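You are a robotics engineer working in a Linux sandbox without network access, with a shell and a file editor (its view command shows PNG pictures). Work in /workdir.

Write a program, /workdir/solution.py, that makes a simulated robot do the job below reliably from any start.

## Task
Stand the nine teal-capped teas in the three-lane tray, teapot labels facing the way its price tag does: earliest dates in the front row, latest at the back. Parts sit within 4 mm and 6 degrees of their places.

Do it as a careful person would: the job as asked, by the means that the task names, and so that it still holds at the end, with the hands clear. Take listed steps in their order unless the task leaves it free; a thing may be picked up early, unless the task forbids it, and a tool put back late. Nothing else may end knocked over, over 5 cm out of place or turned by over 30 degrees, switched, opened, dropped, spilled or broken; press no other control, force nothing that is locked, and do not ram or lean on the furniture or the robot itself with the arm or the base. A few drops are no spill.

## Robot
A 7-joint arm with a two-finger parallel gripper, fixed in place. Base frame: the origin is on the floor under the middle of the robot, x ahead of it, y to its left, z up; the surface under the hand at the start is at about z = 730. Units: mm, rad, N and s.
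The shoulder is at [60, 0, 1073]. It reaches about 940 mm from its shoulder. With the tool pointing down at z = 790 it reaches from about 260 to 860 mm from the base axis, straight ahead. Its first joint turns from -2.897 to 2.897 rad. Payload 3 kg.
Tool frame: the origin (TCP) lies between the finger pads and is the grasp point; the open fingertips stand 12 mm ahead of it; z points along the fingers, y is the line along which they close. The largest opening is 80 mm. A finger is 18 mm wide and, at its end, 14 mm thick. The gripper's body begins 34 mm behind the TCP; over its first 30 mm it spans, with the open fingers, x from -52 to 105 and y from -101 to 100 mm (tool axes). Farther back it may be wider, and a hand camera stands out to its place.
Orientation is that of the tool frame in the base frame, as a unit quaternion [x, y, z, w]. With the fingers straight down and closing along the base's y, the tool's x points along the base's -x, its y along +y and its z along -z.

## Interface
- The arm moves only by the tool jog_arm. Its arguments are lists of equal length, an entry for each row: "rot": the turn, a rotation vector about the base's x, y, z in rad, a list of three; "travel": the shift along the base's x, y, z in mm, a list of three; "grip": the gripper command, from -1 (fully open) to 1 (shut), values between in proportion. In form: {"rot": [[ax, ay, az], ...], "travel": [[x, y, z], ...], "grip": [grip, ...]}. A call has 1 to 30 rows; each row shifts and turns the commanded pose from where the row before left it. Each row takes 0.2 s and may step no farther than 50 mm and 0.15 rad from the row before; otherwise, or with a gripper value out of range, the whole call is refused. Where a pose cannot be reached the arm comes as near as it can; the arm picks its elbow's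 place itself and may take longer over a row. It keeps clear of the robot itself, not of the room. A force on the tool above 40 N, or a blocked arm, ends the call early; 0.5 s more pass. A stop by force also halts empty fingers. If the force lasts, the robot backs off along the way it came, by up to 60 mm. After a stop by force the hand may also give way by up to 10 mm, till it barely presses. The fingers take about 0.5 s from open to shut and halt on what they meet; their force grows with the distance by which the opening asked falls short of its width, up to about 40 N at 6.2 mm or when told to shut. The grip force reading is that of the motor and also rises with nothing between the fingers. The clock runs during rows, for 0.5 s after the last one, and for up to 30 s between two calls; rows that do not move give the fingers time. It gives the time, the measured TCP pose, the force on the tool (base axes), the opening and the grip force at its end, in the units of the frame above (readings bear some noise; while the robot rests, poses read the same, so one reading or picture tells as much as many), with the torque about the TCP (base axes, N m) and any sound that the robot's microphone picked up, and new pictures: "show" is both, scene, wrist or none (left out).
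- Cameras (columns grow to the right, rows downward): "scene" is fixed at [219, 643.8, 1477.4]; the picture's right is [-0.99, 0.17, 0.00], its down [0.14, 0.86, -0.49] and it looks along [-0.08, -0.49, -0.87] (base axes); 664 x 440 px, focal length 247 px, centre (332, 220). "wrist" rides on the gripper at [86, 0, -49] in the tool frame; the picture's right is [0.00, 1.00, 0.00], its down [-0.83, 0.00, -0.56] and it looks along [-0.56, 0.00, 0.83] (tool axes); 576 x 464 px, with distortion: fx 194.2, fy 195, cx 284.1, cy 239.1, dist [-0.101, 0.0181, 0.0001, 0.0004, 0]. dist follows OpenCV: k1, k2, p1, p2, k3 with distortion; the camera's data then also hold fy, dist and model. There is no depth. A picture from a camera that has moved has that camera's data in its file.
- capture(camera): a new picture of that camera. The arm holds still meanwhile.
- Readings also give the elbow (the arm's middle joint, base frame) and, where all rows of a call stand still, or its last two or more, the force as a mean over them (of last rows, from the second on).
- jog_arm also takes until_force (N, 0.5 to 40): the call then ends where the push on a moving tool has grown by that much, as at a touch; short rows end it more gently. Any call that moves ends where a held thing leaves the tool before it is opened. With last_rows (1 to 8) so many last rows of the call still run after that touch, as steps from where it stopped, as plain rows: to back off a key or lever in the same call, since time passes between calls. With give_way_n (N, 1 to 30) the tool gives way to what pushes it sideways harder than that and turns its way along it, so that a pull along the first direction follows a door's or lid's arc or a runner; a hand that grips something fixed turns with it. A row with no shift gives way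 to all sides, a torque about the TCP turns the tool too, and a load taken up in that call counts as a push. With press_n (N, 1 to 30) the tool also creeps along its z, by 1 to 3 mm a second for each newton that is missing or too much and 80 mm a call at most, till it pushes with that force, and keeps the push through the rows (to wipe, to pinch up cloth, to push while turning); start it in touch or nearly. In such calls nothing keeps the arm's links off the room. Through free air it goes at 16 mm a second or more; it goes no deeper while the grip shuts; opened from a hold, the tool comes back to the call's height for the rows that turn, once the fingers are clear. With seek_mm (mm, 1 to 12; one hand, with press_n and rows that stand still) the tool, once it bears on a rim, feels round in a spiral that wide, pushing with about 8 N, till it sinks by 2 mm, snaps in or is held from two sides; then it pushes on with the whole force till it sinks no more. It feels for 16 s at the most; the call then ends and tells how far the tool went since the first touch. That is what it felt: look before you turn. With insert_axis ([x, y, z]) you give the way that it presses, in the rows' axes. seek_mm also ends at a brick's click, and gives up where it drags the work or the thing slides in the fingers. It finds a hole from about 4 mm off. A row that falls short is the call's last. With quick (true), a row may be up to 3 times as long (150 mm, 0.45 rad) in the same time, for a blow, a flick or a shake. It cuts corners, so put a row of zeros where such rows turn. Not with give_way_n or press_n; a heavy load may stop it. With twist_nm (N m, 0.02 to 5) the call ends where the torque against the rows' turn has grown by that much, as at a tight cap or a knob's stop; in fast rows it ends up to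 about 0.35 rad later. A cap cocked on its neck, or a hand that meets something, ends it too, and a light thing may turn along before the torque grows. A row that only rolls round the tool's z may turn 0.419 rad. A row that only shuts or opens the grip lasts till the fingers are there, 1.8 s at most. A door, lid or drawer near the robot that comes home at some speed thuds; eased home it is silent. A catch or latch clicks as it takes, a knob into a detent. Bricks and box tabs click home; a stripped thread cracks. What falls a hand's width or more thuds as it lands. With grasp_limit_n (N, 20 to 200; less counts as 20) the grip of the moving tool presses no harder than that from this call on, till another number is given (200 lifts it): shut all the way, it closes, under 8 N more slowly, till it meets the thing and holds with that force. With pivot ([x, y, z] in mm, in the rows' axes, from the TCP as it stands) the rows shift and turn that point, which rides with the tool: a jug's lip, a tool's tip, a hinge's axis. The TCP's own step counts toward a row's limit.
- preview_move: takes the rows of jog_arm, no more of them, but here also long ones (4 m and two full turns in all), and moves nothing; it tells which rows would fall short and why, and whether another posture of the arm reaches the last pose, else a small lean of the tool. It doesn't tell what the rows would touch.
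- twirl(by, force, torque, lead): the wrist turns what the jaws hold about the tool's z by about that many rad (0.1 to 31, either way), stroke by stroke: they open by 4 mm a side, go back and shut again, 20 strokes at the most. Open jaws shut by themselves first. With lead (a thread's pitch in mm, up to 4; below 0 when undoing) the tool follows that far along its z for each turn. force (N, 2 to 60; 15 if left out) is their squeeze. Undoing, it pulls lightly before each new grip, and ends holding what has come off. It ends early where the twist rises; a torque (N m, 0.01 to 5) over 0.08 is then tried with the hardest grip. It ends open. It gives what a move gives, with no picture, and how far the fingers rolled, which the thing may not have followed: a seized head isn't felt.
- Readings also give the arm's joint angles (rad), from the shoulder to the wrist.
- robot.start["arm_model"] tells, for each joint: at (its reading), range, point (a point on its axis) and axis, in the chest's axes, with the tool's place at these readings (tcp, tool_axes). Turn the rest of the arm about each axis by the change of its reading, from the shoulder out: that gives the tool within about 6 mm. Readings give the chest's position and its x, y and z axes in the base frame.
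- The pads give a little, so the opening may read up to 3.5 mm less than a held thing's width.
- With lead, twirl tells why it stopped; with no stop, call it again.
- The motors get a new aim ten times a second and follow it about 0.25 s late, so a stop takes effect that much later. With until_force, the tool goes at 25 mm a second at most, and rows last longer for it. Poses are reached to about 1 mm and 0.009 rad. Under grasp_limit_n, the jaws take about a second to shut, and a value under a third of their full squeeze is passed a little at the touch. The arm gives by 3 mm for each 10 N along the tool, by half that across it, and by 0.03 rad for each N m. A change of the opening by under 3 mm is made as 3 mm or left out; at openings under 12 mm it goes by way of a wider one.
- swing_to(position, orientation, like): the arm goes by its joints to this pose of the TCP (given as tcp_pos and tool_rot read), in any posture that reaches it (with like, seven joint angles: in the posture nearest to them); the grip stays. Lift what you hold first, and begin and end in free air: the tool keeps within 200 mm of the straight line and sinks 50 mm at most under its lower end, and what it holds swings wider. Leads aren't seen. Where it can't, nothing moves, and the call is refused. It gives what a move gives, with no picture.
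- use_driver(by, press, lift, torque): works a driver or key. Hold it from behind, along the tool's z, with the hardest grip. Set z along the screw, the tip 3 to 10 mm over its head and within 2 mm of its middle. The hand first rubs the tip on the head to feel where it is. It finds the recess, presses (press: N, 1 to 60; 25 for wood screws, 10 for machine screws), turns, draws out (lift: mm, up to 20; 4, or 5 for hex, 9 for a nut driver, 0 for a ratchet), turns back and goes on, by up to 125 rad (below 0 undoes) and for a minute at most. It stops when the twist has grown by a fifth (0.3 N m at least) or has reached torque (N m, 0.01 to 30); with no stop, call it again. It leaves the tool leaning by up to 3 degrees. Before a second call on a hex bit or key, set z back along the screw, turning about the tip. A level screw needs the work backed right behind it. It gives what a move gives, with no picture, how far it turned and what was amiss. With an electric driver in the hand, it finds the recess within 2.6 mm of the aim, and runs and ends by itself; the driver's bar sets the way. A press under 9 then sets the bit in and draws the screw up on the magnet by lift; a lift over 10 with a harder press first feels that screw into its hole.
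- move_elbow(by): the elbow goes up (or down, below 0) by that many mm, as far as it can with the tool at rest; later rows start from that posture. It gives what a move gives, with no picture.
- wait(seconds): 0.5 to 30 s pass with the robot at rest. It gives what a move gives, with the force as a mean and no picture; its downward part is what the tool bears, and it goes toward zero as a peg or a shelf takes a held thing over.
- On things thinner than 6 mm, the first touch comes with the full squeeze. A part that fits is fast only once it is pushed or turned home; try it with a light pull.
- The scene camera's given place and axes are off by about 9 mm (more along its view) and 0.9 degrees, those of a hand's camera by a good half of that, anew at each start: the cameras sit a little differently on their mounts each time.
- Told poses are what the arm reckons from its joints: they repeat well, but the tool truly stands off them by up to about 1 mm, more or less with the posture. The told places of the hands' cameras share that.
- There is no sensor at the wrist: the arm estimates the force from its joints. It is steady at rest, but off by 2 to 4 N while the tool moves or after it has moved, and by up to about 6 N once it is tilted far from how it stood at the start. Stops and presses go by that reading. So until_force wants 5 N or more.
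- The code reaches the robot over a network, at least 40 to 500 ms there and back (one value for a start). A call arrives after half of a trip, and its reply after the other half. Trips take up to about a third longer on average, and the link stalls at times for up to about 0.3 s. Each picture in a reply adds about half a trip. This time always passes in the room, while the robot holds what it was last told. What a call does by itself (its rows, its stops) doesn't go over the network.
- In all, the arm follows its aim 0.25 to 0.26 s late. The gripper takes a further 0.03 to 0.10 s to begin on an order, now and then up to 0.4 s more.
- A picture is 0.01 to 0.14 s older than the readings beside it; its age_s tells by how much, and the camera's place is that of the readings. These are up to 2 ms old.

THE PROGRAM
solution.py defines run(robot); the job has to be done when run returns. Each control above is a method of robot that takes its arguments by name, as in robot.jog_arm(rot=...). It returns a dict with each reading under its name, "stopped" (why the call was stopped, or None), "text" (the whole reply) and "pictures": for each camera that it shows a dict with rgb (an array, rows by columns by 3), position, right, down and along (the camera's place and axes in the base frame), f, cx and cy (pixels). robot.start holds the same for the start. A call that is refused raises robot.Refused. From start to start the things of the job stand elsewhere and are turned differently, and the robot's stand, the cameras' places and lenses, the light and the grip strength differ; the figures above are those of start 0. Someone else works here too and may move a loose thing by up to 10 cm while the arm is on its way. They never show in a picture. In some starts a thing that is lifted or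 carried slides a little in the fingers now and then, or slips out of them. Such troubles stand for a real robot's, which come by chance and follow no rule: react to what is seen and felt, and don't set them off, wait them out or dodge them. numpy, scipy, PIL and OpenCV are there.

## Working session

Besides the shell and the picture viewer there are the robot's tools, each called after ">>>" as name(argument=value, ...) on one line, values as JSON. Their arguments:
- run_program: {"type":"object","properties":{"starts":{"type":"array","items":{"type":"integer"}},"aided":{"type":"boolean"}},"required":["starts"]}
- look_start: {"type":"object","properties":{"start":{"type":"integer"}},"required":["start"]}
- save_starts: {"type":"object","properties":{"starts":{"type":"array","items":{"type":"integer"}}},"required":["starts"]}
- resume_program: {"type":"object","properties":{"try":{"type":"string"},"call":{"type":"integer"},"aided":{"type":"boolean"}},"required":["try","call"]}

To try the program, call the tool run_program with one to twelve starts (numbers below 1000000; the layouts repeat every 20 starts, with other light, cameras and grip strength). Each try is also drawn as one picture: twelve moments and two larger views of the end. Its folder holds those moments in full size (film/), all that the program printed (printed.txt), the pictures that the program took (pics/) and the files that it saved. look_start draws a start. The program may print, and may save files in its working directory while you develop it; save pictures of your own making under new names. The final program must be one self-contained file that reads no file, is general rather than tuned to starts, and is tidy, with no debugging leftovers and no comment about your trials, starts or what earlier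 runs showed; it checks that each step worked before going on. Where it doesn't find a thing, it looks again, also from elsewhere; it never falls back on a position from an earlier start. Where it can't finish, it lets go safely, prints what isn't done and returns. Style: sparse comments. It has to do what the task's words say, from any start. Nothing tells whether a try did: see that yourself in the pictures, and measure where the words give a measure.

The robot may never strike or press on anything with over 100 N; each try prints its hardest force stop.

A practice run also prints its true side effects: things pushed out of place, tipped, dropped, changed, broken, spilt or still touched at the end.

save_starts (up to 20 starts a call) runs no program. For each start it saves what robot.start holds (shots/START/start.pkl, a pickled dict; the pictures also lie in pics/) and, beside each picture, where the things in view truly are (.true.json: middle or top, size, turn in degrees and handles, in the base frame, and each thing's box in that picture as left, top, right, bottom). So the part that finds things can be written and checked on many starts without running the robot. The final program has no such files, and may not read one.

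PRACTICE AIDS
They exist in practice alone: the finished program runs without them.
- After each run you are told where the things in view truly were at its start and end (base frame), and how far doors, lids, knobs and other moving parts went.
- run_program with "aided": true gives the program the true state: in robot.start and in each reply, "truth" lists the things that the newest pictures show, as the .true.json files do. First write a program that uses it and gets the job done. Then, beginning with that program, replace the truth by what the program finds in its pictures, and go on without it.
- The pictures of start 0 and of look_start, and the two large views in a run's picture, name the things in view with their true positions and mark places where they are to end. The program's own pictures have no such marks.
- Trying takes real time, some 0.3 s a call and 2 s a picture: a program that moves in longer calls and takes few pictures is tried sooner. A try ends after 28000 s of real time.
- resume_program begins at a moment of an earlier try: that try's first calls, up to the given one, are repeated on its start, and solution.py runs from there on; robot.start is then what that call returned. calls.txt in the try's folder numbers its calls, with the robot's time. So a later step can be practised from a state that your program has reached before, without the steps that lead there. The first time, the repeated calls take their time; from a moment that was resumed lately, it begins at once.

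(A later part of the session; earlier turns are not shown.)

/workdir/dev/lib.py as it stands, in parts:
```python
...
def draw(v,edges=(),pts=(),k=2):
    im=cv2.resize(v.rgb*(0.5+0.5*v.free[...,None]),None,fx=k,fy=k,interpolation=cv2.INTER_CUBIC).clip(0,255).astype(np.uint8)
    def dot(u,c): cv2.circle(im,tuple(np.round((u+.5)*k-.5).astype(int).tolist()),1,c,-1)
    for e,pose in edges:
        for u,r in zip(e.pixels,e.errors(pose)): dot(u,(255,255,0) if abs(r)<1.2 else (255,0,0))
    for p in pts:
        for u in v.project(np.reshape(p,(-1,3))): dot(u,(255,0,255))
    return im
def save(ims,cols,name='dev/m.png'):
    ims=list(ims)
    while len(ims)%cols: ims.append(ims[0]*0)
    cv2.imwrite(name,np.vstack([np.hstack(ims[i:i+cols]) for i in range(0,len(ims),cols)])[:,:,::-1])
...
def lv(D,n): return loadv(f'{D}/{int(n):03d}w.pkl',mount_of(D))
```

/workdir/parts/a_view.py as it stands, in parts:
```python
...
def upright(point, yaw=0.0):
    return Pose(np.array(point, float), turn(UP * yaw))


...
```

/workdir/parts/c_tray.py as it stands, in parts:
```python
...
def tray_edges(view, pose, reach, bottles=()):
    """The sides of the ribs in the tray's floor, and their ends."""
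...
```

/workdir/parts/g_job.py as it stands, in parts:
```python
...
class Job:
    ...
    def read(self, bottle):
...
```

>>> run_program(starts=[26,31,34,35,38,39], aided=true)

```text
start 26: the program ran to its end; ended at 1368 s after 777 calls; force stops 0; side effects: none; picture: runs/012_start26/film.png
truly, at the start (base frame, mm): teal-capped tea bottle middle [108.0, 731.0, 807.0], turned 143.0 degrees; teal-capped tea bottle middle [157.0, 654.0, 807.0], turned 18.0 degrees; teal-capped tea bottle middle [206.0, 578.0, 807.0], turned 103.0 degrees; teal-capped tea bottle middle [59.0, 645.0, 807.0], turned -177.0 degrees; teal-capped tea bottle middle [108.0, 568.0, 807.0], turned 128.0 degrees; teal-capped tea bottle middle [584.0, 271.0, 807.0], turned 150.0 degrees; teal-capped tea bottle middle [666.0, 129.0, 807.0], turned -35.0 degrees; teal-capped tea bottle middle [574.0, 112.0, 807.0], turned 110.0 degrees; teal-capped tea bottle middle [523.0, 199.0, 807.0], turned 50.0 degrees; teal bottle cap middle [574.0, 112.0, 875.0], turned 110.0 degrees; teal bottle cap middle [523.0, 199.0, 875.0], turned 50.0 degrees; teal bottle cap middle [666.0, 129.0, 875.0], turned -35.0 degrees; teal bottle cap middle [584.0, 271.0, 875.0], turned 150.0 degrees; shallow tea case middle [587.0, 178.0, 743.0], turned -60.0 degrees; three-lane tray middle [364.0, 406.0, 753.0], turned -45.0 degrees; front stop middle [702.0, 302.0, 756.0], turned -45.0 degrees
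truly, at the end (base frame, mm): teal-capped tea bottle middle [456.0, 405.0, 812.0], turned -46.0 degrees; teal-capped tea bottle middle [323.0, 367.0, 812.0], turned -45.0 degrees; teal-capped tea bottle middle [321.0, 454.0, 812.0], turned -45.0 degrees; teal-capped tea bottle middle [366.0, 408.0, 812.0], turned -46.0 degrees; teal-capped tea bottle middle [363.0, 498.0, 812.0], turned -45.0 degrees; teal-capped tea bottle middle [278.0, 412.0, 812.0], turned -45.0 degrees; teal-capped tea bottle middle [409.0, 450.0, 812.0], turned -45.0 degrees; teal-capped tea bottle middle [370.0, 320.0, 812.0], turned -46.0 degrees; teal-capped tea bottle middle [412.0, 362.0, 812.0], turned -44.0 degrees; teal bottle cap middle [366.0, 408.0, 881.0], turned -46.0 degrees; teal bottle cap middle [409.0, 450.0, 881.0], turned -45.0 degrees; teal bottle cap middle [323.0, 367.0, 881.0], turned -45.0 degrees; teal bottle cap middle [321.0, 454.0, 881.0], turned -45.0 degrees; teal bottle cap middle [412.0, 362.0, 881.0], turned -44.0 degrees; teal bottle cap middle [370.0, 320.0, 881.0], turned -46.0 degrees; teal bottle cap middle [278.0, 412.0, 881.0], turned -45.0 degrees
Looking again: DROP
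Looking again: DROP
Looking again: stopped in row 8: the arm was blocked; the commanded pose is now the measured one
Looking again: a tea would not go into its place
Looking again: a tea does not stand as it did
Looking again: the tray is not where it was
All nine teas stand in the tray, earliest dates in front.

start 31: the program ran to its end; ended at 730 s after 376 calls; force stops 0; side effects: none; picture: runs/012_start31/film.png
truly, at the start (base frame, mm): teal-capped tea bottle middle [126.0, 685.0, 807.0], turned 165.0 degrees; teal-capped tea bottle middle [201.0, 633.0, 807.0], turned 40.0 degrees; teal-capped tea bottle middle [275.0, 581.0, 807.0], turned 125.0 degrees; teal-capped tea bottle middle [113.0, 586.0, 807.0], turned -155.0 degrees; teal-capped tea bottle middle [188.0, 534.0, 807.0], turned 150.0 degrees; teal-capped tea bottle middle [585.0, 244.0, 807.0], turned 167.0 degrees; teal-capped tea bottle middle [706.0, 134.0, 807.0], turned -18.0 degrees; teal-capped tea bottle middle [623.0, 90.0, 807.0], turned 127.0 degrees; teal-capped tea bottle middle [549.0, 158.0, 807.0], turned 67.0 degrees; teal bottle cap middle [549.0, 158.0, 875.0], turned 67.0 degrees; teal bottle cap middle [585.0, 244.0, 875.0], turned 167.0 degrees; teal bottle cap middle [623.0, 90.0, 875.0], turned 127.0 degrees; teal bottle cap middle [706.0, 134.0, 875.0], turned -18.0 degrees; shallow tea case middle [616.0, 157.0, 743.0], turned -43.0 degrees; three-lane tray middle [399.0, 371.0, 753.0], turned -45.0 degrees; front stop middle [675.0, 329.0, 756.0], turned -45.0 degrees
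truly, at the end (base frame, mm): teal-capped tea bottle middle [399.0, 462.0, 812.0], turned -45.0 degrees; teal-capped tea bottle middle [313.0, 377.0, 812.0], turned -45.0 degrees; teal-capped tea bottle middle [403.0, 372.0, 812.0], turned -44.0 degrees; teal-capped tea bottle middle [355.0, 419.0, 812.0], turned -46.0 degrees; teal-capped tea bottle middle [445.0, 416.0, 812.0], turned -44.0 degrees; teal-capped tea bottle middle [360.0, 331.0, 812.0], turned -46.0 degrees; teal-capped tea bottle middle [491.0, 370.0, 812.0], turned -46.0 degrees; teal-capped tea bottle middle [406.0, 285.0, 812.0], turned -45.0 degrees; teal-capped tea bottle middle [447.0, 327.0, 812.0], turned -46.0 degrees; teal bottle cap middle [403.0, 372.0, 881.0], turned -44.0 degrees; teal bottle cap middle [360.0, 331.0, 881.0], turned -46.0 degrees; teal bottle cap middle [445.0, 416.0, 881.0], turned -44.0 degrees; teal bottle cap middle [447.0, 327.0, 881.0], turned -46.0 degrees; teal bottle cap middle [355.0, 419.0, 881.0], turned -46.0 degrees; teal bottle cap middle [406.0, 285.0, 881.0], turned -45.0 degrees; teal bottle cap middle [491.0, 370.0, 881.0], turned -46.0 degrees
Looking again: DROP
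All nine teas stand in the tray, earliest dates in front.

start 34: the program ran to its end; ended at 942 s after 523 calls; force stops 1, the hardest at 40 N; side effects: none; picture: runs/012_start34/film.png
truly, at the start (base frame, mm): teal-capped tea bottle middle [323.0, 646.0, 807.0], turned 146.0 degrees; teal-capped tea bottle middle [377.0, 573.0, 807.0], turned 21.0 degrees; teal-capped tea bottle middle [431.0, 499.0, 807.0], turned 106.0 degrees; teal-capped tea bottle middle [279.0, 557.0, 807.0], turned -174.0 degrees; teal-capped tea bottle middle [333.0, 484.0, 807.0], turned 131.0 degrees; teal-capped tea bottle middle [698.0, 240.0, 807.0], turned 168.0 degrees; teal-capped tea bottle middle [819.0, 130.0, 807.0], turned -17.0 degrees; teal-capped tea bottle middle [736.0, 86.0, 807.0], turned 128.0 degrees; teal-capped tea bottle middle [662.0, 154.0, 807.0], turned 68.0 degrees; teal bottle cap middle [279.0, 557.0, 875.0], turned -174.0 degrees; teal bottle cap middle [333.0, 484.0, 875.0], turned 131.0 degrees; teal bottle cap middle [377.0, 573.0, 875.0], turned 21.0 degrees; teal bottle cap middle [323.0, 646.0, 875.0], turned 146.0 degrees; teal bottle cap middle [431.0, 499.0, 875.0], turned 106.0 degrees; shallow tea case middle [341.0, 546.0, 743.0], turned -54.0 degrees
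truly, at the end (base frame, mm): teal-capped tea bottle middle [541.0, 461.0, 812.0], turned -45.0 degrees; teal-capped tea bottle middle [454.0, 376.0, 812.0], turned -44.0 degrees; teal-capped tea bottle middle [543.0, 373.0, 812.0], turned -44.0 degrees; teal-capped tea bottle middle [499.0, 419.0, 812.0], turned -46.0 degrees; teal-capped tea bottle middle [586.0, 416.0, 812.0], turned -45.0 degrees; teal-capped tea bottle middle [500.0, 330.0, 812.0], turned -46.0 degrees; teal-capped tea bottle middle [633.0, 371.0, 812.0], turned -45.0 degrees; teal-capped tea bottle middle [547.0, 283.0, 812.0], turned -45.0 degrees; teal-capped tea bottle middle [588.0, 328.0, 812.0], turned -44.0 degrees; teal bottle cap middle [543.0, 373.0, 881.0], turned -44.0 degrees; teal bottle cap middle [586.0, 416.0, 881.0], turned -45.0 degrees; teal bottle cap middle [500.0, 330.0, 881.0], turned -46.0 degrees; teal bottle cap middle [588.0, 328.0, 881.0], turned -44.0 degrees; teal bottle cap middle [499.0, 419.0, 881.0], turned -46.0 degrees; teal bottle cap middle [541.0, 461.0, 881.0], turned -45.0 degrees; teal bottle cap middle [633.0, 371.0, 881.0], turned -45.0 degrees
Looking again: DROP
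Looking again: DROP
All nine teas stand in the tray, earliest dates in front.

start 35: the program ran to its end; ended at 1037 s after 521 calls; force stops 0; side effects: none; picture: runs/012_start35/film.png
truly, at the start (base frame, mm): teal-capped tea bottle middle [194.0, 663.0, 807.0], turned 172.0 degrees; teal-capped tea bottle middle [275.0, 620.0, 807.0], turned 47.0 degrees; teal-capped tea bottle middle [355.0, 578.0, 807.0], turned 132.0 degrees; teal-capped tea bottle middle [194.0, 564.0, 807.0], turned -148.0 degrees; teal-capped tea bottle middle [274.0, 521.0, 807.0], turned 157.0 degrees; teal-capped tea bottle middle [681.0, 237.0, 807.0], turned 172.0 degrees; teal-capped tea bottle middle [809.0, 136.0, 807.0], turned -13.0 degrees; teal-capped tea bottle middle [730.0, 86.0, 807.0], turned 132.0 degrees; teal-capped tea bottle middle [651.0, 148.0, 807.0], turned 72.0 degrees; three-lane tray middle [470.0, 371.0, 753.0], turned -45.0 degrees; teal bottle cap middle [651.0, 148.0, 875.0], turned 72.0 degrees; teal bottle cap middle [681.0, 237.0, 875.0], turned 172.0 degrees; teal bottle cap middle [274.0, 521.0, 875.0], turned 157.0 degrees; teal bottle cap middle [355.0, 578.0, 875.0], turned 132.0 degrees; teal bottle cap middle [730.0, 86.0, 875.0], turned 132.0 degrees; teal bottle cap middle [194.0, 564.0, 875.0], turned -148.0 degrees
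truly, at the end (base frame, mm): teal-capped tea bottle middle [470.0, 462.0, 812.0], turned -46.0 degrees; teal-capped tea bottle middle [383.0, 376.0, 812.0], turned -44.0 degrees; teal-capped tea bottle middle [473.0, 374.0, 812.0], turned -45.0 degrees; teal-capped tea bottle middle [427.0, 420.0, 812.0], turned -46.0 degrees; teal-capped tea bottle middle [515.0, 416.0, 812.0], turned -46.0 degrees; teal-capped tea bottle middle [431.0, 331.0, 812.0], turned -45.0 degrees; teal-capped tea bottle middle [561.0, 371.0, 812.0], turned -45.0 degrees; teal-capped tea bottle middle [477.0, 285.0, 812.0], turned -45.0 degrees; teal-capped tea bottle middle [519.0, 327.0, 812.0], turned -44.0 degrees; teal bottle cap middle [473.0, 374.0, 881.0], turned -45.0 degrees; teal bottle cap middle [515.0, 416.0, 881.0], turned -46.0 degrees; teal bottle cap middle [431.0, 331.0, 881.0], turned -45.0 degrees; teal bottle cap middle [427.0, 420.0, 881.0], turned -46.0 degrees; teal bottle cap middle [519.0, 327.0, 881.0], turned -44.0 degrees; teal bottle cap middle [470.0, 462.0, 881.0], turned -46.0 degrees; teal bottle cap middle [561.0, 371.0, 881.0], turned -45.0 degrees
Looking again: DROP
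Looking again: DROP
Looking again: the tray is not where it was
All nine teas stand in the tray, earliest dates in front.

start 38: the program ran to its end; ended at 712 s after 377 calls; force stops 0; side effects: none; picture: runs/012_start38/film.png
truly, at the start (base frame, mm): teal-capped tea bottle middle [558.0, 294.0, 807.0], turned 97.0 degrees; teal-capped tea bottle middle [537.0, 206.0, 807.0], turned -28.0 degrees; teal-capped tea bottle middle [516.0, 117.0, 807.0], turned 57.0 degrees; teal-capped tea bottle middle [462.0, 270.0, 807.0], turned 137.0 degrees; teal-capped tea bottle middle [441.0, 182.0, 807.0], turned 82.0 degrees; teal-capped tea bottle middle [578.0, -294.0, 807.0], turned 113.0 degrees; teal-capped tea bottle middle [558.0, -456.0, 807.0], turned -72.0 degrees; teal-capped tea bottle middle [475.0, -414.0, 807.0], turned 73.0 degrees; teal-capped tea bottle middle [487.0, -314.0, 807.0], turned 13.0 degrees; teal bottle cap middle [487.0, -314.0, 875.0], turned 13.0 degrees; teal bottle cap middle [578.0, -294.0, 875.0], turned 113.0 degrees; teal bottle cap middle [475.0, -414.0, 875.0], turned 73.0 degrees; teal bottle cap middle [558.0, -456.0, 875.0], turned -72.0 degrees; shallow tea case middle [525.0, -369.0, 743.0], turned -97.0 degrees; front stop middle [660.0, -295.0, 756.0], turned -90.0 degrees; front stop middle [660.0, -383.0, 756.0], turned -90.0 degrees
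truly, at the end (base frame, mm): teal-capped tea bottle middle [559.0, -6.0, 812.0], turned -91.0 degrees; teal-capped tea bottle middle [437.0, -6.0, 812.0], turned -89.0 degrees; teal-capped tea bottle middle [498.0, -71.0, 812.0], turned -91.0 degrees; teal-capped tea bottle middle [498.0, -4.0, 812.0], turned -91.0 degrees; teal-capped tea bottle middle [559.0, -69.0, 812.0], turned -89.0 degrees; teal-capped tea bottle middle [439.0, -70.0, 812.0], turned -91.0 degrees; teal-capped tea bottle middle [559.0, -134.0, 812.0], turned -91.0 degrees; teal-capped tea bottle middle [438.0, -135.0, 812.0], turned -90.0 degrees; teal-capped tea bottle middle [498.0, -135.0, 812.0], turned -91.0 degrees; teal bottle cap middle [498.0, -71.0, 881.0], turned -91.0 degrees; teal bottle cap middle [439.0, -70.0, 881.0], turned -91.0 degrees; teal bottle cap middle [559.0, -69.0, 881.0], turned -89.0 degrees; teal bottle cap middle [498.0, -135.0, 881.0], turned -91.0 degrees; teal bottle cap middle [498.0, -4.0, 881.0], turned -91.0 degrees; teal bottle cap middle [559.0, -134.0, 881.0], turned -91.0 degrees; teal bottle cap middle [559.0, -6.0, 881.0], turned -91.0 degrees
Looking again: DROP
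Looking again: DROP
All nine teas stand in the tray, earliest dates in front.

start 39: the program ran to its end; ended at 527 s after 290 calls; force stops 0; side effects: none; picture: runs/012_start39/film.png
truly, at the start (base frame, mm): teal-capped tea bottle middle [163.0, 673.0, 807.0], turned 156.0 degrees; teal-capped tea bottle middle [229.0, 611.0, 807.0], turned 31.0 degrees; teal-capped tea bottle middle [295.0, 548.0, 807.0], turned 116.0 degrees; teal-capped tea bottle middle [135.0, 578.0, 807.0], turned -164.0 degrees; teal-capped tea bottle middle [201.0, 515.0, 807.0], turned 141.0 degrees; teal-capped tea bottle middle [647.0, 247.0, 807.0], turned 165.0 degrees; teal-capped tea bottle middle [762.0, 131.0, 807.0], turned -20.0 degrees; teal-capped tea bottle middle [677.0, 91.0, 807.0], turned 125.0 degrees; teal-capped tea bottle middle [606.0, 162.0, 807.0], turned 65.0 degrees; teal bottle cap middle [201.0, 515.0, 875.0], turned 141.0 degrees; teal bottle cap middle [135.0, 578.0, 875.0], turned -164.0 degrees; teal bottle cap middle [229.0, 611.0, 875.0], turned 31.0 degrees; teal bottle cap middle [295.0, 548.0, 875.0], turned 116.0 degrees; teal bottle cap middle [163.0, 673.0, 875.0], turned 156.0 degrees; shallow tea case middle [198.0, 579.0, 743.0], turned -44.0 degrees
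truly, at the end (base frame, mm): teal-capped tea bottle middle [399.0, 461.0, 812.0], turned -45.0 degrees; teal-capped tea bottle middle [314.0, 377.0, 812.0], turned -44.0 degrees; teal-capped tea bottle middle [403.0, 373.0, 812.0], turned -45.0 degrees; teal-capped tea bottle middle [356.0, 419.0, 812.0], turned -45.0 degrees; teal-capped tea bottle middle [444.0, 416.0, 812.0], turned -44.0 degrees; teal-capped tea bottle middle [360.0, 331.0, 812.0], turned -45.0 degrees; teal-capped tea bottle middle [491.0, 370.0, 812.0], turned -45.0 degrees; teal-capped tea bottle middle [406.0, 285.0, 812.0], turned -45.0 degrees; teal-capped tea bottle middle [449.0, 326.0, 812.0], turned -46.0 degrees; teal bottle cap middle [403.0, 373.0, 881.0], turned -45.0 degrees; teal bottle cap middle [360.0, 331.0, 881.0], turned -45.0 degrees; teal bottle cap middle [444.0, 416.0, 881.0], turned -44.0 degrees; teal bottle cap middle [449.0, 326.0, 881.0], turned -46.0 degrees; teal bottle cap middle [356.0, 419.0, 881.0], turned -45.0 degrees; teal bottle cap middle [406.0, 285.0, 881.0], turned -45.0 degrees; teal bottle cap middle [399.0, 461.0, 881.0], turned -45.0 degrees
Looking again: DROP
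Looking again: stopped in row 6: the held thing left the tool; the commanded pose is now the measured one
All nine teas stand in the tray, earliest dates in front.
```

```bash
cd /workdir && python dev/ev.py 'runs/012*' | cut -c1-150; grep -n "relocated\|# plans" runs/012*/log.txt | cut -c1-260; for s in 26 35; do grep -B4 "TROUBLE the tray" runs/012_start$s/log.txt | cut -c1-100 >/dev/null; grep -n "stayed" runs/012_start$s/log.txt | awk '{printf "%s %s/%s; ", $1,$4,$5}'; echo; grep -n "TROUBLE" runs/012_start$s/log.txt | cut -c1-80; done; grep -n "40 N\|above" runs/012_start34/log.txt | cut -c1-250
```

```text
runs/012_start26 n=9 rows=BFMMBFBFM maxpos=1.5 maxyaw=1.0 tilt=0 pics 218 touch 30 high 3 cpu 112 ['03 MAR 27', '05 MAY 27', '08 AUG 27']
    after pic ['14'] TROUBLE DROP
    after pic ['43'] TROUBLE DROP
    after pic ['84'] TROUBLE stopped in row 8: the arm was blocked; the commanded pose is now the measured one
    after pic ['112'] TROUBLE a tea would not go into its place
    after pic ['164'] TROUBLE a tea does not stand as it did
    after pic ['179'] TROUBLE the tray is not where it was
runs/012_start31 n=9 rows=BFMMBFBFM maxpos=1.8 maxyaw=1.0 tilt=0 pics 105 touch 16 high 0 cpu 61 ['03 MAR 27', '05 MAY 27', '08 AUG 27']
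    after pic ['15'] TROUBLE DROP
runs/012_start34 n=9 rows=BFMMBFBFM maxpos=1.9 maxyaw=1.0 tilt=0 pics 147 touch 23 high 1 cpu 82 ['03 MAR 27', '05 MAY 27', '08 AUG 27']
    after pic ['20'] TROUBLE DROP
    after pic ['100'] TROUBLE DROP
runs/012_start35 n=9 rows=BFMMBFBFM maxpos=1.3 maxyaw=1.0 tilt=0 pics 149 touch 17 high 0 cpu 81 ['03 MAR 27', '05 MAY 27', '08 AUG 27']
    after pic ['20'] TROUBLE DROP
    after pic ['57'] TROUBLE DROP
    after pic ['129'] TROUBLE the tray is not where it was
runs/012_start38 n=9 rows=BFMMBFBFM maxpos=1.6 maxyaw=1.0 tilt=0 pics 107 touch 13 high 0 cpu 66 ['03 MAR 27', '05 MAY 27', '08 AUG 27']
    after pic ['19'] TROUBLE DROP
    after pic ['51'] TROUBLE DROP
runs/012_start39 n=9 rows=BFMMBFBFM maxpos=2.2 maxyaw=1.0 tilt=0 pics 81 touch 9 high 0 cpu 45 ['03 MAR 27', '05 MAY 27', '08 AUG 27']
    after pic ['20'] TROUBLE DROP
    after pic ['40'] TROUBLE stopped in row 6: the held thing left the tool; the commanded pose is now the measured one
runs/012_start26/log.txt:214:  # plans [(2.3, 139, 1.0), (1.2, 139, 1.15), (0.2, 139, 1.3), (0.2, 139, 1.42), (10.7, 65, 1.57), (10.7, 65, 1.57), (10.7, 45, 1.57), (9.9, 45, 1.57), (10.7, 85, 1.57), (10.8, 85, 1.57)]
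runs/012_start26/log.txt:425:  # plans [(8.1, 139, 1.0), (5.4, 139, 1.15), (4.2, 139, 1.3), (4.1, 139, 1.42), (12.6, 65, 1.57), (11.6, 45, 1.57), (12.6, 85, 1.57)]
runs/012_start26/log.txt:734:  # plans [(0.2, 139, 1.0), (0.2, 139, 1.15), (0.1, 139, 1.3), (0.1, 139, 1.42), (6.1, 65, 1.57), (6.1, 45, 1.57), (6.1, 85, 1.57)]
runs/012_start26/log.txt:902:  # plans [(0.2, 139, 1.15), (0.1, 139, 1.3), (0.1, 139, 1.42), (6.1, 65, 1.57), (6.1, 45, 1.57), (6.1, 85, 1.57)]
runs/012_start31/log.txt:220:  # plans [(4.6, 139, 0.8), (1.3, 139, 1.0), (0.1, 139, 1.15), (0.1, 139, 1.3), (0.1, 139, 1.42), (10.7, 65, 1.57), (10.6, 65, 1.57), (10.7, 45, 1.57), (9.7, 45, 1.57), (10.7, 85, 1.57), (10.6, 85, 1.57)]
runs/012_start34/log.txt:254:  # plans [(3.5, 139, 0.8), (2.2, 139, 1.0), (3.2, 139, 1.15), (3.1, 139, 1.3), (2.1, 139, 1.42), (9.7, 65, 1.57), (11.9, 65, 1.57), (10.7, 45, 1.57), (11.7, 45, 1.57), (10.7, 85, 1.57), (11.9, 85, 1.57)]
runs/012_start34/log.txt:796:  # plans [(29.7, 139, 0.8), (25.1, 139, 1.0), (22.7, 139, 1.15), (21.6, 139, 1.3), (19.1, 139, 1.42), (8.6, 65, 1.57), (9.5, 65, 1.57), (7.5, 45, 1.57), (7.4, 45, 1.57), (8.7, 85, 1.57), (9.7, 85, 1.57)]
runs/012_start34/log.txt:910:  # plans [(0.9, 139, 0.8), (0.2, 139, 1.0), (0.2, 139, 1.15), (0.1, 139, 1.3), (0.1, 139, 1.42), (6.1, 65, 1.57), (6.1, 65, 1.57), (6.1, 45, 1.57), (6.1, 45, 1.57), (6.1, 85, 1.57), (6.1, 85, 1.57)]
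runs/012_start35/log.txt:254:  # plans [(1.3, 139, 0.3), (1.2, 139, 0.6), (1.1, 139, 0.8), (1.1, 139, 1.0), (1.1, 139, 1.15), (1.1, 139, 1.3), (1.1, 139, 1.42), (9.8, 65, 1.57), (10.0, 65, 1.57), (9.8, 45, 1.57), (9.8, 45, 1.57), (9.8, 85, 1.57), (10.0, 85, 1.
runs/012_start35/log.txt:505:  # plans [(2.5, 139, 0.8), (2.3, 139, 1.0), (2.2, 139, 1.15), (1.2, 139, 1.3), (0.1, 139, 1.42), (10.7, 65, 1.57), (10.9, 65, 1.57), (10.8, 45, 1.57), (10.7, 45, 1.57), (10.7, 85, 1.57), (10.9, 85, 1.57)]
runs/012_start38/log.txt:247:  # plans [(9.3, 139, 0.8), (4.6, 139, 1.0), (1.0, 139, 1.15), (1.2, 139, 1.3), (1.2, 139, 1.42), (10.7, 65, 1.57), (11.2, 65, 1.57), (10.7, 45, 1.57), (11.0, 45, 1.57), (10.7, 85, 1.57), (11.0, 85, 1.57)]
77: 974/974; 78: 89/176; 212: 1167/1169; 213: 192/328; 299: 53/53; 300: 0/0; 423: 830/835; 424: 123/160; 1025: 110/110; 1026: 4/4; 1059: 15/16; 1060: 9/10; 1102: 63/63; 1103: 7/7; 1226: 30/31; 1227: 0/8; 1260: 15/20; 1375: 8/8; 1376: 0/0; 1419: 20/20; 1420: 7/7; 1462: 8/8; 1463: 0/0; 
109:  # TROUBLE DROP
322:  # TROUBLE DROP
601:  # TROUBLE stopped in row 8: the arm was blocked; the commanded pose is now
797:  # TROUBLE a tea would not go into its place
1158:  # TROUBLE a tea does not stand as it did
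1275:  # TROUBLE the tray is not where it was
77: 1005/1005; 78: 112/183; 110: 132/132; 111: 13/27; 694: 77/77; 695: 12/12; 731: 77/77; 732: 13/14; 768: 49/50; 769: 8/12; 805: 26/26; 806: 9/9; 849: 40/43; 850: 6/10; 886: 18/26; 1026: 8/8; 1027: 1/1; 
153:  # TROUBLE DROP
404:  # TROUBLE DROP
904:  # TROUBLE the tray is not where it was
807:388 jog_arm 704.2 [723.5, 384.2, 762.6] [ 0.56  1.11 -0.06  1.13  0.05  0.87  1.2 ] [0.9, 0.4, 1.5] 54.8 stopped in row 1: the force on the tool passed its limit at 40 N (the 
```

```bash
cd /workdir && f() { sed -n $2p runs/012_start$1/log.txt | grep -v "# standing" | cut -c1-${3:-210}; echo ------; }; f 34 797,822 330; f 26 578,606; f 26 735,800 | grep -v "# glide"; f 26 1140,1158| grep -v "# glide"
```

```text
382 swing_to 693.6 [722.6, 383.8, 965.0] [ 0.57  0.82 -0.07  1.1   0.03  1.21  1.2 ] [0.7, -0.3, 1.4] 80.0 
383 jog_arm 694.9 [722.6, 383.9, 965.1] [ 0.57  0.83 -0.07  1.1   0.03  1.21  1.21] [-0.7, -0.5, 0.7] 80.0 
  # glide [722.7 383.8 965. ] [-0.1  0.1  0.1] [-0.003 -0.    -0.002]
384 jog_arm 696.1 [722.6, 383.9, 965.1] [ 0.57  0.83 -0.07  1.1   0.03  1.21  1.21] [-0.6, -0.5, 0.7] 76.0 
385 PIC 111 wrist [] cpu 70
  # confirm <[701.5 402.2 755.8] yaw 139.9 tilt 91.1 ERR [ 1.5  0.2 -2.2] -91.1 t90> 0.95 [ 0.2  0.6 -1.7] 0.00
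386 jog_arm 699.7 [722.3, 384.0, 805.8] [ 0.57  1.03 -0.06  1.17  0.04  0.93  1.21] [-0.8, 0.7, 3.2] 76.0 
  # glide [722.9 384.3 805.3] [-0.6 -0.3  0.5] [-0.004  0.    -0.004]
387 jog_arm 703.4 [722.9, 383.9, 762.5] [ 0.56  1.11 -0.06  1.13  0.05  0.88  1.2 ] [-3.6, -1.6, 6.6] 75.6 
  # glide [722.9 384.3 760.3] [-0.  -0.4  2.2] [ 0.001 -0.004 -0.002]
388 jog_arm 704.2 [723.5, 384.2, 762.6] [ 0.56  1.11 -0.06  1.13  0.05  0.87  1.2 ] [0.9, 0.4, 1.5] 54.8 stopped in row 1: the force on the tool passed its limit at 40 N (the 
389 jog_arm 707.8 [723.6, 384.4, 932.3] [ 0.57  0.83 -0.07  1.18  0.04  1.1   1.21] [0.1, -1.3, -2.6] 54.8 
  # glide [722.9 384.3 930.1] [0.7 0.1 2.2] [ 0.003 -0.009 -0.002]
390 PIC 112 wrist [('teal-capped tea bottle', [701.0, 403.0, 927.0], -128.0, 90)] cpu 70
  # in_hand <[702.4 402.6 926.3] yaw 140.3 tilt 90.4 ERR [ 1.4 -0.4 -0.7] -91.7 t90> 0.89 [94.1 -0.1  4.1] [ 0.6  1.1 -0.3]
392 jog_arm 713.0 [729.1, 151.7, 932.1] [-0.04  0.59  0.32  1.62 -0.2   0.97 -1.4 ] [0.1, -0.5, -3.2] 54.8 
  # glide [729.1 152.7 930.1] [-0. -1.  2.] [ 0.006  0.01  -0.006]
393 PIC 113 wrist [('teal-capped tea bottle', [734.0, 123.0, 928.0], 9.0, 90), ('shallow tea case', [732.0, 145.0, 743.0], -43.0, 0)] cpu 70
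  # in_hand <[734.6 122.1 926.9] yaw -79.8 tilt 89.2 ERR [ 0.6 -0.9 -1.1] -88.8 t90> 0.78 [96.1 -0.7  3.5] [1.3 0.2 0.1]
394 jog_arm 714.4 [728.0, 154.1, 931.8] [-0.04  0.6   0.32  1.6  -0.2   1.   -1.4 ] [0.4, -1.3, -1.2] 54.8 
  # glide [728.1 154.6 930.1] [-0.1 -0.5  1.7] [ 0.003  0.005 -0.003]
395 jog_arm 717.2 [727.8, 154.2, 813.9] [-0.01  0.79  0.28  1.61 -0.26  0.81 -1.37] [0.0, -0.6, -1.2] 54.8 
  # glide [728.1 154.6 812.2] [-0.3 -0.4  1.7] [ 0.003  0.005 -0.003]
396 jog_arm 721.1 [728.6, 154.7, 766.7] [ 0.01  0.88  0.26  1.57 -0.28  0.75 -1.36] [0.6, -0.2, -0.7] 54.8 stopped in row 16: the force on the tool changed by as much as was ask
  # glide [728.1 154.6 755. ] [ 0.5  0.1 11.7] [ 0.002  0.01  -0.002]
397 jog_arm 722.3 [728.2, 153.7, 766.6] [ 0.    0.88  0.26  1.57 -0.28  0.75 -1.36] [-0.2, 0.6, 1.3] 72.8 
------
  # glide [136.4 615.6 965. ] [-0.4  0.2  0.5] [0.    0.001 0.002]
279 jog_arm 528.0 [136.2, 615.7, 965.3] [ 1.64  0.45 -0.11  1.71 -0.3   1.22 -0.86] [3.3, 0.9, -0.1] 58.1 
280 PIC 82 wrist [] cpu 67
  # confirm <[188.7 578.9 768.2] yaw -57.3 tilt 104.3 ERR [-0.3 -0.1 -2.8] -119.3 t104> 0.86 [-0.4  0.4 -1.8] -0.30
281 jog_arm 531.8 [136.3, 615.8, 798.6] [ 1.63  0.72 -0.12  1.73 -0.32  0.94 -0.78] [2.5, 0.1, 3.2] 58.1 
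  # glide [136.1 616.  798.8] [ 0.2 -0.2 -0.2] [ 0.006 -0.     0.002]
282 jog_arm 535.3 [136.4, 615.5, 752.8] [ 1.62  0.82 -0.11  1.7  -0.33  0.88 -0.75] [2.5, -0.3, 1.4] 58.1 
  # glide [136.1 616.  753.8] [ 0.3 -0.5 -1. ] [ 0.006 -0.     0.002]
283 jog_arm 537.1 [136.4, 615.5, 753.2] [ 1.62  0.82 -0.11  1.69 -0.33  0.89 -0.75] [1.2, -0.8, 0.6] 38.8 
284 jog_arm 540.6 [136.7, 616.0, 918.1] [ 1.62  0.52 -0.1   1.73 -0.31  1.14 -0.84] [2.8, 0.1, -4.3] 38.8 
  # glide [136.1 616.  918.9] [ 0.6 -0.  -0.8] [0.003 0.003 0.003]
285 PIC 83 wrist [('teal-capped tea bottle', [189.0, 579.0, 934.0], 62.0, 102)] cpu 67
  # in_hand <[189.9 578.6 933.7] yaw -58.9 tilt 104.6 ERR [ 0.9 -0.4 -0.3] -120.9 t102> 0.57 [ 0.7 -0.6  1.3] [-1.2  0.5  0.4]
286 jog_arm 543.4 [136.3, 615.9, 1043.5] [ 1.64  0.38 -0.11  1.61 -0.29  1.39 -0.91] [1.6, 0.2, -5.7] 38.8 
  # glide [ 136.1  616.  1044. ] [ 0.2 -0.1 -0.5] [0.001 0.004 0.002]
288 jog_arm 547.6 [207.4, 575.3, 1043.6] [ 1.02  0.33 -0.04  2.02  1.43  1.53 -2.36] [-1.8, 1.2, -0.3] 38.8 
  # glide [ 207.   576.1 1044. ] [ 0.4 -0.8 -0.4] [-0.005  0.002 -0.001]
289 PIC 84 wrist [] cpu 68
  # in_hand <[ 251.5  547.1 1002.1] yaw 18.1 tilt 50.2 ERR [ 45.5 -29.9  24.1] -11.9 t3> 0.72 [-0.4  0.4 -1.7] [-0.5 50.1  1.9]
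290 jog_arm 551.9 [205.6, 577.4, 1043.1] [ 0.84  0.73  0.14  1.92  1.82  2.17 -2.56] [-1.5, 4.6, -1.8] 38.8 
  # glide [ 205.1  578.3 1044. ] [ 0.5 -0.9 -0.9] [-0.    -0.002  0.003]
291 jog_arm 554.0 [206.0, 577.1, 969.7] [ 0.87  0.91  0.11  1.81  1.77  2.2  -2.64] [-2.2, 5.7, -1.4] 38.8 stopped in row 8: the arm was blocked; the commanded pose is now the m
  # glide [205.1 578.3 918.4] [ 0.9 -1.2 51.3] [-0.001 -0.004  0.003]
  # TROUBLE stopped in row 8: the arm was blocked; the commanded pose is now the measured one
292 jog_arm 555.4 [205.5, 578.4, 968.8] [ 0.87  0.92  0.11  1.79  1.76  2.2  -2.65] [-2.1, 4.8, -0.8] 38.8 stopped in row 5: the arm was blocked (hand on something outside); the
  # glide [206.  577.1 854.4] [ -0.5   1.3 114.4] [ 0.007 -0.004  0.002]
293 jog_arm 556.5 [205.5, 578.4, 968.7] [ 0.87  0.92  0.11  1.79  1.76  2.2  -2.65] [-2.4, 4.6, 1.0] 57.7 
294 jog_arm 559.1 [206.0, 578.0, 1100.3] [ 0.82  0.6   0.17  1.97  1.87  2.15 -2.48] [-2.1, 5.0, -0.5] 57.7 
  # glide [ 205.5  578.4 1100.7] [ 0.5 -0.4 -0.4] [0. 0. 0.]
------
352 swing_to 685.8 [-8.2, 705.7, 964.6] [ 1.79  0.67 -0.12  1.35 -0.07  1.23 -0.9 ] [1.4, -0.6, 0.2] 79.8 
353 jog_arm 687.0 [-7.9, 705.7, 964.7] [ 1.79  0.67 -0.12  1.35 -0.07  1.23 -0.9 ] [1.4, -0.5, 0.2] 79.8 
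354 jog_arm 688.2 [-7.9, 705.7, 964.7] [ 1.79  0.67 -0.12  1.35 -0.07  1.23 -0.9 ] [1.3, -0.6, 0.3] 57.7 
355 PIC 104 wrist [('gold-capped tea bottle', [-60.0, 1100.0, 803.0], -57.0, 0)] cpu 87
  # confirm <[ 49.  672.9 759.2] yaw -30.7 tilt 91.3 ERR [-1.  -1.1 -2.8] -91.7 t90> 0.80 [-0.4  0.6 -1.9] 0.00
356 jog_arm 691.7 [-7.4, 706.7, 804.2] [ 1.78  0.9  -0.11  1.38 -0.07  0.96 -0.87] [0.7, -0.3, 0.5] 57.7 
357 jog_arm 694.7 [-7.2, 706.6, 768.9] [ 1.79  0.97 -0.12  1.36 -0.04  0.92 -0.88] [0.2, -0.9, 3.0] 57.7 stopped in row 12: the force on the tool changed by as much as was ask
358 jog_arm 695.9 [-7.8, 706.1, 769.3] [ 1.79  0.96 -0.12  1.37 -0.05  0.91 -0.87] [2.4, -1.4, 1.4] 38.5 
359 jog_arm 699.5 [-8.2, 706.8, 935.6] [ 1.8   0.7  -0.13  1.37 -0.06  1.17 -0.9 ] [0.3, 0.9, -3.5] 38.5 
360 PIC 105 wrist [('teal-capped tea bottle', [50.0, 675.0, 928.0], 59.0, 90)] cpu 87
  # in_hand <[ 49.4 673.5 926.3] yaw -29.1 tilt 89.2 ERR [-0.6 -1.5 -1.7] -88.1 t90> 0.64 [-0.9  0.8  8.3] [ 1.5 -2.1 -0.5]
361 jog_arm 702.5 [-7.7, 706.7, 1044.1] [ 1.78  0.62 -0.11  1.23 -0.08  1.4  -0.91] [1.1, -1.4, -4.9] 38.5 
363 jog_arm 706.2 [213.1, 573.3, 1045.1] [ 1.02  0.32 -0.06  2.    1.38  1.52 -2.32] [-4.2, 3.0, -1.6] 38.8 
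364 PIC 106 wrist [] cpu 88
  # in_hand <[205.1 577.5 978.3] yaw -11.4 tilt 1.1 ERR [-1.9 -0.5  0.3] 1.6 t1> 0.65 [-0.7  1.   8.2] [ 1.3 -1.1 -0.5]
365 jog_arm 707.5 [212.8, 574.0, 1044.1] [ 1.02  0.34 -0.06  1.98  1.35  1.54 -2.3 ] [-3.7, 2.0, -3.3] 38.5 
366 jog_arm 710.5 [213.4, 573.8, 919.3] [ 1.03  0.57 -0.06  1.94  1.38  1.5  -2.49] [-3.0, 2.4, 0.7] 38.5 
367 PIC 107 wrist [] cpu 88
  # in_hand <[205.3 575.5 852.4] yaw -11.0 tilt 1.4 ERR [-1.7 -0.5 -0.6] 1.0 t1> 0.67 [-0.6  0.7  7.5] [ 0.4 -0.4  1.4]
368 jog_arm 712.3 [212.9, 574.4, 919.0] [ 1.03  0.58 -0.06  1.93  1.36  1.5  -2.51] [-4.2, 2.5, -0.4] 38.5 
369 jog_arm 714.8 [212.4, 575.0, 896.0] [ 1.02  0.63 -0.05  1.91  1.36  1.49 -2.54] [-3.4, 1.2, 1.5] 38.5 stopped in row 9: the force on the tool changed by as much as was aske
370 PIC 108 wrist [('teal-capped tea bottle', [207.0, 578.0, 829.0], -11.0, 1)] cpu 89
  # in_hand <[205.  577.3 828.9] yaw -9.7 tilt 0.4 ERR [-2.  -0.7 -0.1] 1.3 t1> 0.63 [-0.5  0.8  7.6] [-0.1 -0.1  0. ]
  # touch [-1.6 -0.3 22.3] [-0.3  0.3  0.3]
371 jog_arm 716.1 [213.8, 574.0, 899.8] [ 1.02  0.62 -0.05  1.92  1.36  1.49 -2.54] [-3.9, 2.9, -2.8] 38.5 
372 jog_arm 717.5 [213.0, 574.5, 896.0] [ 1.02  0.63 -0.04  1.91  1.36  1.49 -2.54] [-3.5, 2.2, -0.6] 38.5 stopped in row 4: the force on the tool changed by as much as was aske
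373 PIC 109 wrist [] cpu 89
  # in_hand <[205.2 576.9 829. ] yaw -9.9 tilt 0.6 ERR [-1.8 -1.1  0. ] 1.1 t1> 0.65 [-0.6  0.8  7.6] [ 0.2 -0.3  0.4]
  # touch [-1.7 -0.7 22.4] [-0.3  0.6  0.1]
374 jog_arm 718.8 [213.3, 573.9, 900.1] [ 1.02  0.61 -0.04  1.93  1.37  1.47 -2.55] [-3.6, 2.9, -2.5] 38.5 
375 jog_arm 720.2 [213.5, 574.2, 896.1] [ 1.02  0.62 -0.04  1.92  1.37  1.47 -2.55] [-3.5, 1.4, 1.1] 38.5 stopped in row 4: the force on the tool changed by as much as was aske
376 PIC 110 wrist [] cpu 89
  # in_hand <[206.6 576.9 829.1] yaw -11.0 tilt 0.3 ERR [-1.4 -1.1  0.1] 1.0 t1> 0.65 [-0.7  0.7  7.8] [0.4 0.5 0.1]
  # touch [ 0.7 -0.5 22.4] [-0.1 -0.3 -1. ]
377 jog_arm 721.5 [213.1, 574.5, 899.8] [ 1.02  0.62 -0.04  1.92  1.35  1.48 -2.54] [-2.0, 1.4, -3.2] 38.5 
378 jog_arm 723.0 [213.2, 575.1, 896.3] [ 1.01  0.63 -0.03  1.91  1.35  1.48 -2.54] [-2.2, 1.0, 2.8] 38.5 stopped in row 4: the force on the tool changed by as much as was aske
379 PIC 111 wrist [] cpu 89
  # in_hand <[206.4 577.9 828.9] yaw -10.1 tilt 0.5 ERR [-1.6 -1.1 -0.1] 0.9 t1> 0.65 [-0.4  0.9  7.9] [-0.  -0.1 -0.5]
  # touch [ 0.9  0.7 22.3] [ 0.1 -0.5 -0.1]
380 jog_arm 724.3 [213.1, 573.9, 900.0] [ 1.01  0.62 -0.03  1.92  1.35  1.48 -2.54] [-3.6, 2.3, -2.8] 38.5 
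381 jog_arm 725.8 [214.1, 574.3, 895.8] [ 1.    0.63 -0.03  1.91  1.35  1.48 -2.54] [-4.0, 2.5, 1.3] 38.5 stopped in row 5: the force on the tool changed by as much as was aske
382 PIC 112 wrist [] cpu 89
  # in_hand <[206.9 576.2 828.5] yaw -10.3 tilt 0.6 ERR [-1.1 -0.8 -0.5] 0.7 t1> 0.68 [-0.3  0.9  7.8] [0.3 0.3 0.4]
  # touch [ 0.9 -1.8 21.8] [-0.6 -0.1 -0.3]
  # TROUBLE a tea would not go into its place
383 jog_arm 727.3 [214.2, 574.3, 895.8] [ 1.    0.63 -0.02  1.91  1.35  1.48 -2.54] [-4.0, 3.3, 2.6] 38.5 stopped in row 4: the force on the tool changed by as much as was aske
384 jog_arm 728.4 [214.2, 574.2, 895.8] [ 1.    0.63 -0.02  1.91  1.35  1.48 -2.55] [-4.1, 1.9, 1.1] 57.7 
------
555 jog_arm 1030.0 [320.2, 453.9, 878.7] [ 1.32  0.25 -0.26  2.32  0.12  0.58 -0.49] [-0.4, 1.0, 0.7] 38.8 stopped in row 15: the force on the tool changed by as much as was ask
556 PIC 162 wrist [('teal-capped tea bottle', [320.0, 454.0, 812.0], -46.0, 0)] cpu 101
  # in_hand <[319.2 453.9 811.4] yaw -44.9 tilt 0.9 ERR [-0.8 -0.1 -0.6] 1.1 t0> 0.84 [-0.6  0.3  1.3] [-0.4  0.6 -0.5]
  # touch [-1.6 -1.2 -0.2] [-0.6  0.6  0.2]
557 jog_arm 1031.3 [320.1, 453.9, 882.7] [ 1.32  0.23 -0.26  2.33  0.12  0.58 -0.48] [0.3, -1.8, -2.2] 38.8 
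558 jog_arm 1032.7 [320.4, 454.1, 878.7] [ 1.31  0.24 -0.26  2.33  0.12  0.57 -0.48] [-0.5, 1.7, -0.5] 38.8 stopped in row 4: the force on the tool changed by as much as was aske
559 PIC 163 wrist [] cpu 102
  # in_hand <[319.7 454.4 811.5] yaw -44.6 tilt 0.7 ERR [-1.3 -0.6 -0.5] 1.4 t1> 0.80 [-0.8  0.2  1.2] [-0.2  0.5 -0.3]
  # touch [-0.8 -0.5 -0.1] [-0.5  0.5  0.5]
560 jog_arm 1034.1 [319.6, 453.4, 878.9] [ 1.31  0.24 -0.26  2.33  0.12  0.56 -0.48] [0.8, 0.6, 1.2] 57.7 
561 jog_arm 1036.0 [319.9, 453.1, 928.2] [ 1.32  0.13 -0.26  2.32  0.06  0.68 -0.44] [1.0, -1.7, 0.1] 57.7 
562 PIC 164 wrist [] cpu 102
  # confirm <[320.8 456.6 811.2] yaw 152.8 tilt 0.0 ERR [-0.2  0.6 -0.8] -161.2 t0> 0.63 [ 1.6  2.8 -0.4] -162.60
  # TROUBLE a tea does not stand as it did
------
```

```bash
cd /workdir && cat > dev/t13.py <<'E'
exec(open('dev/lib.py').read())
ims=[]
for a in sys.argv[1:]:
    D,n=a.split(':');D=glob.glob('runs/'+D)[0];v=lv(D,n)
    L=open(D+'/log.txt').read()
    m=re.findall(r'> <\[(.*?)\] (\S+)>',L)[0];tray=upright(np.array(m[0].split(),float),np.radians(float(m[1])))
    ims.append(draw(v,[(e,tray) for e in tray_edges(v,tray,2,v.B)],k=1.3))
save(ims,min(3,len(ims)))
E
python dev/t13.py 012*26:179 012*35:129 012*26:84 012*26:107 012*26:164 012*34:116
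```

```text
(no output)
```

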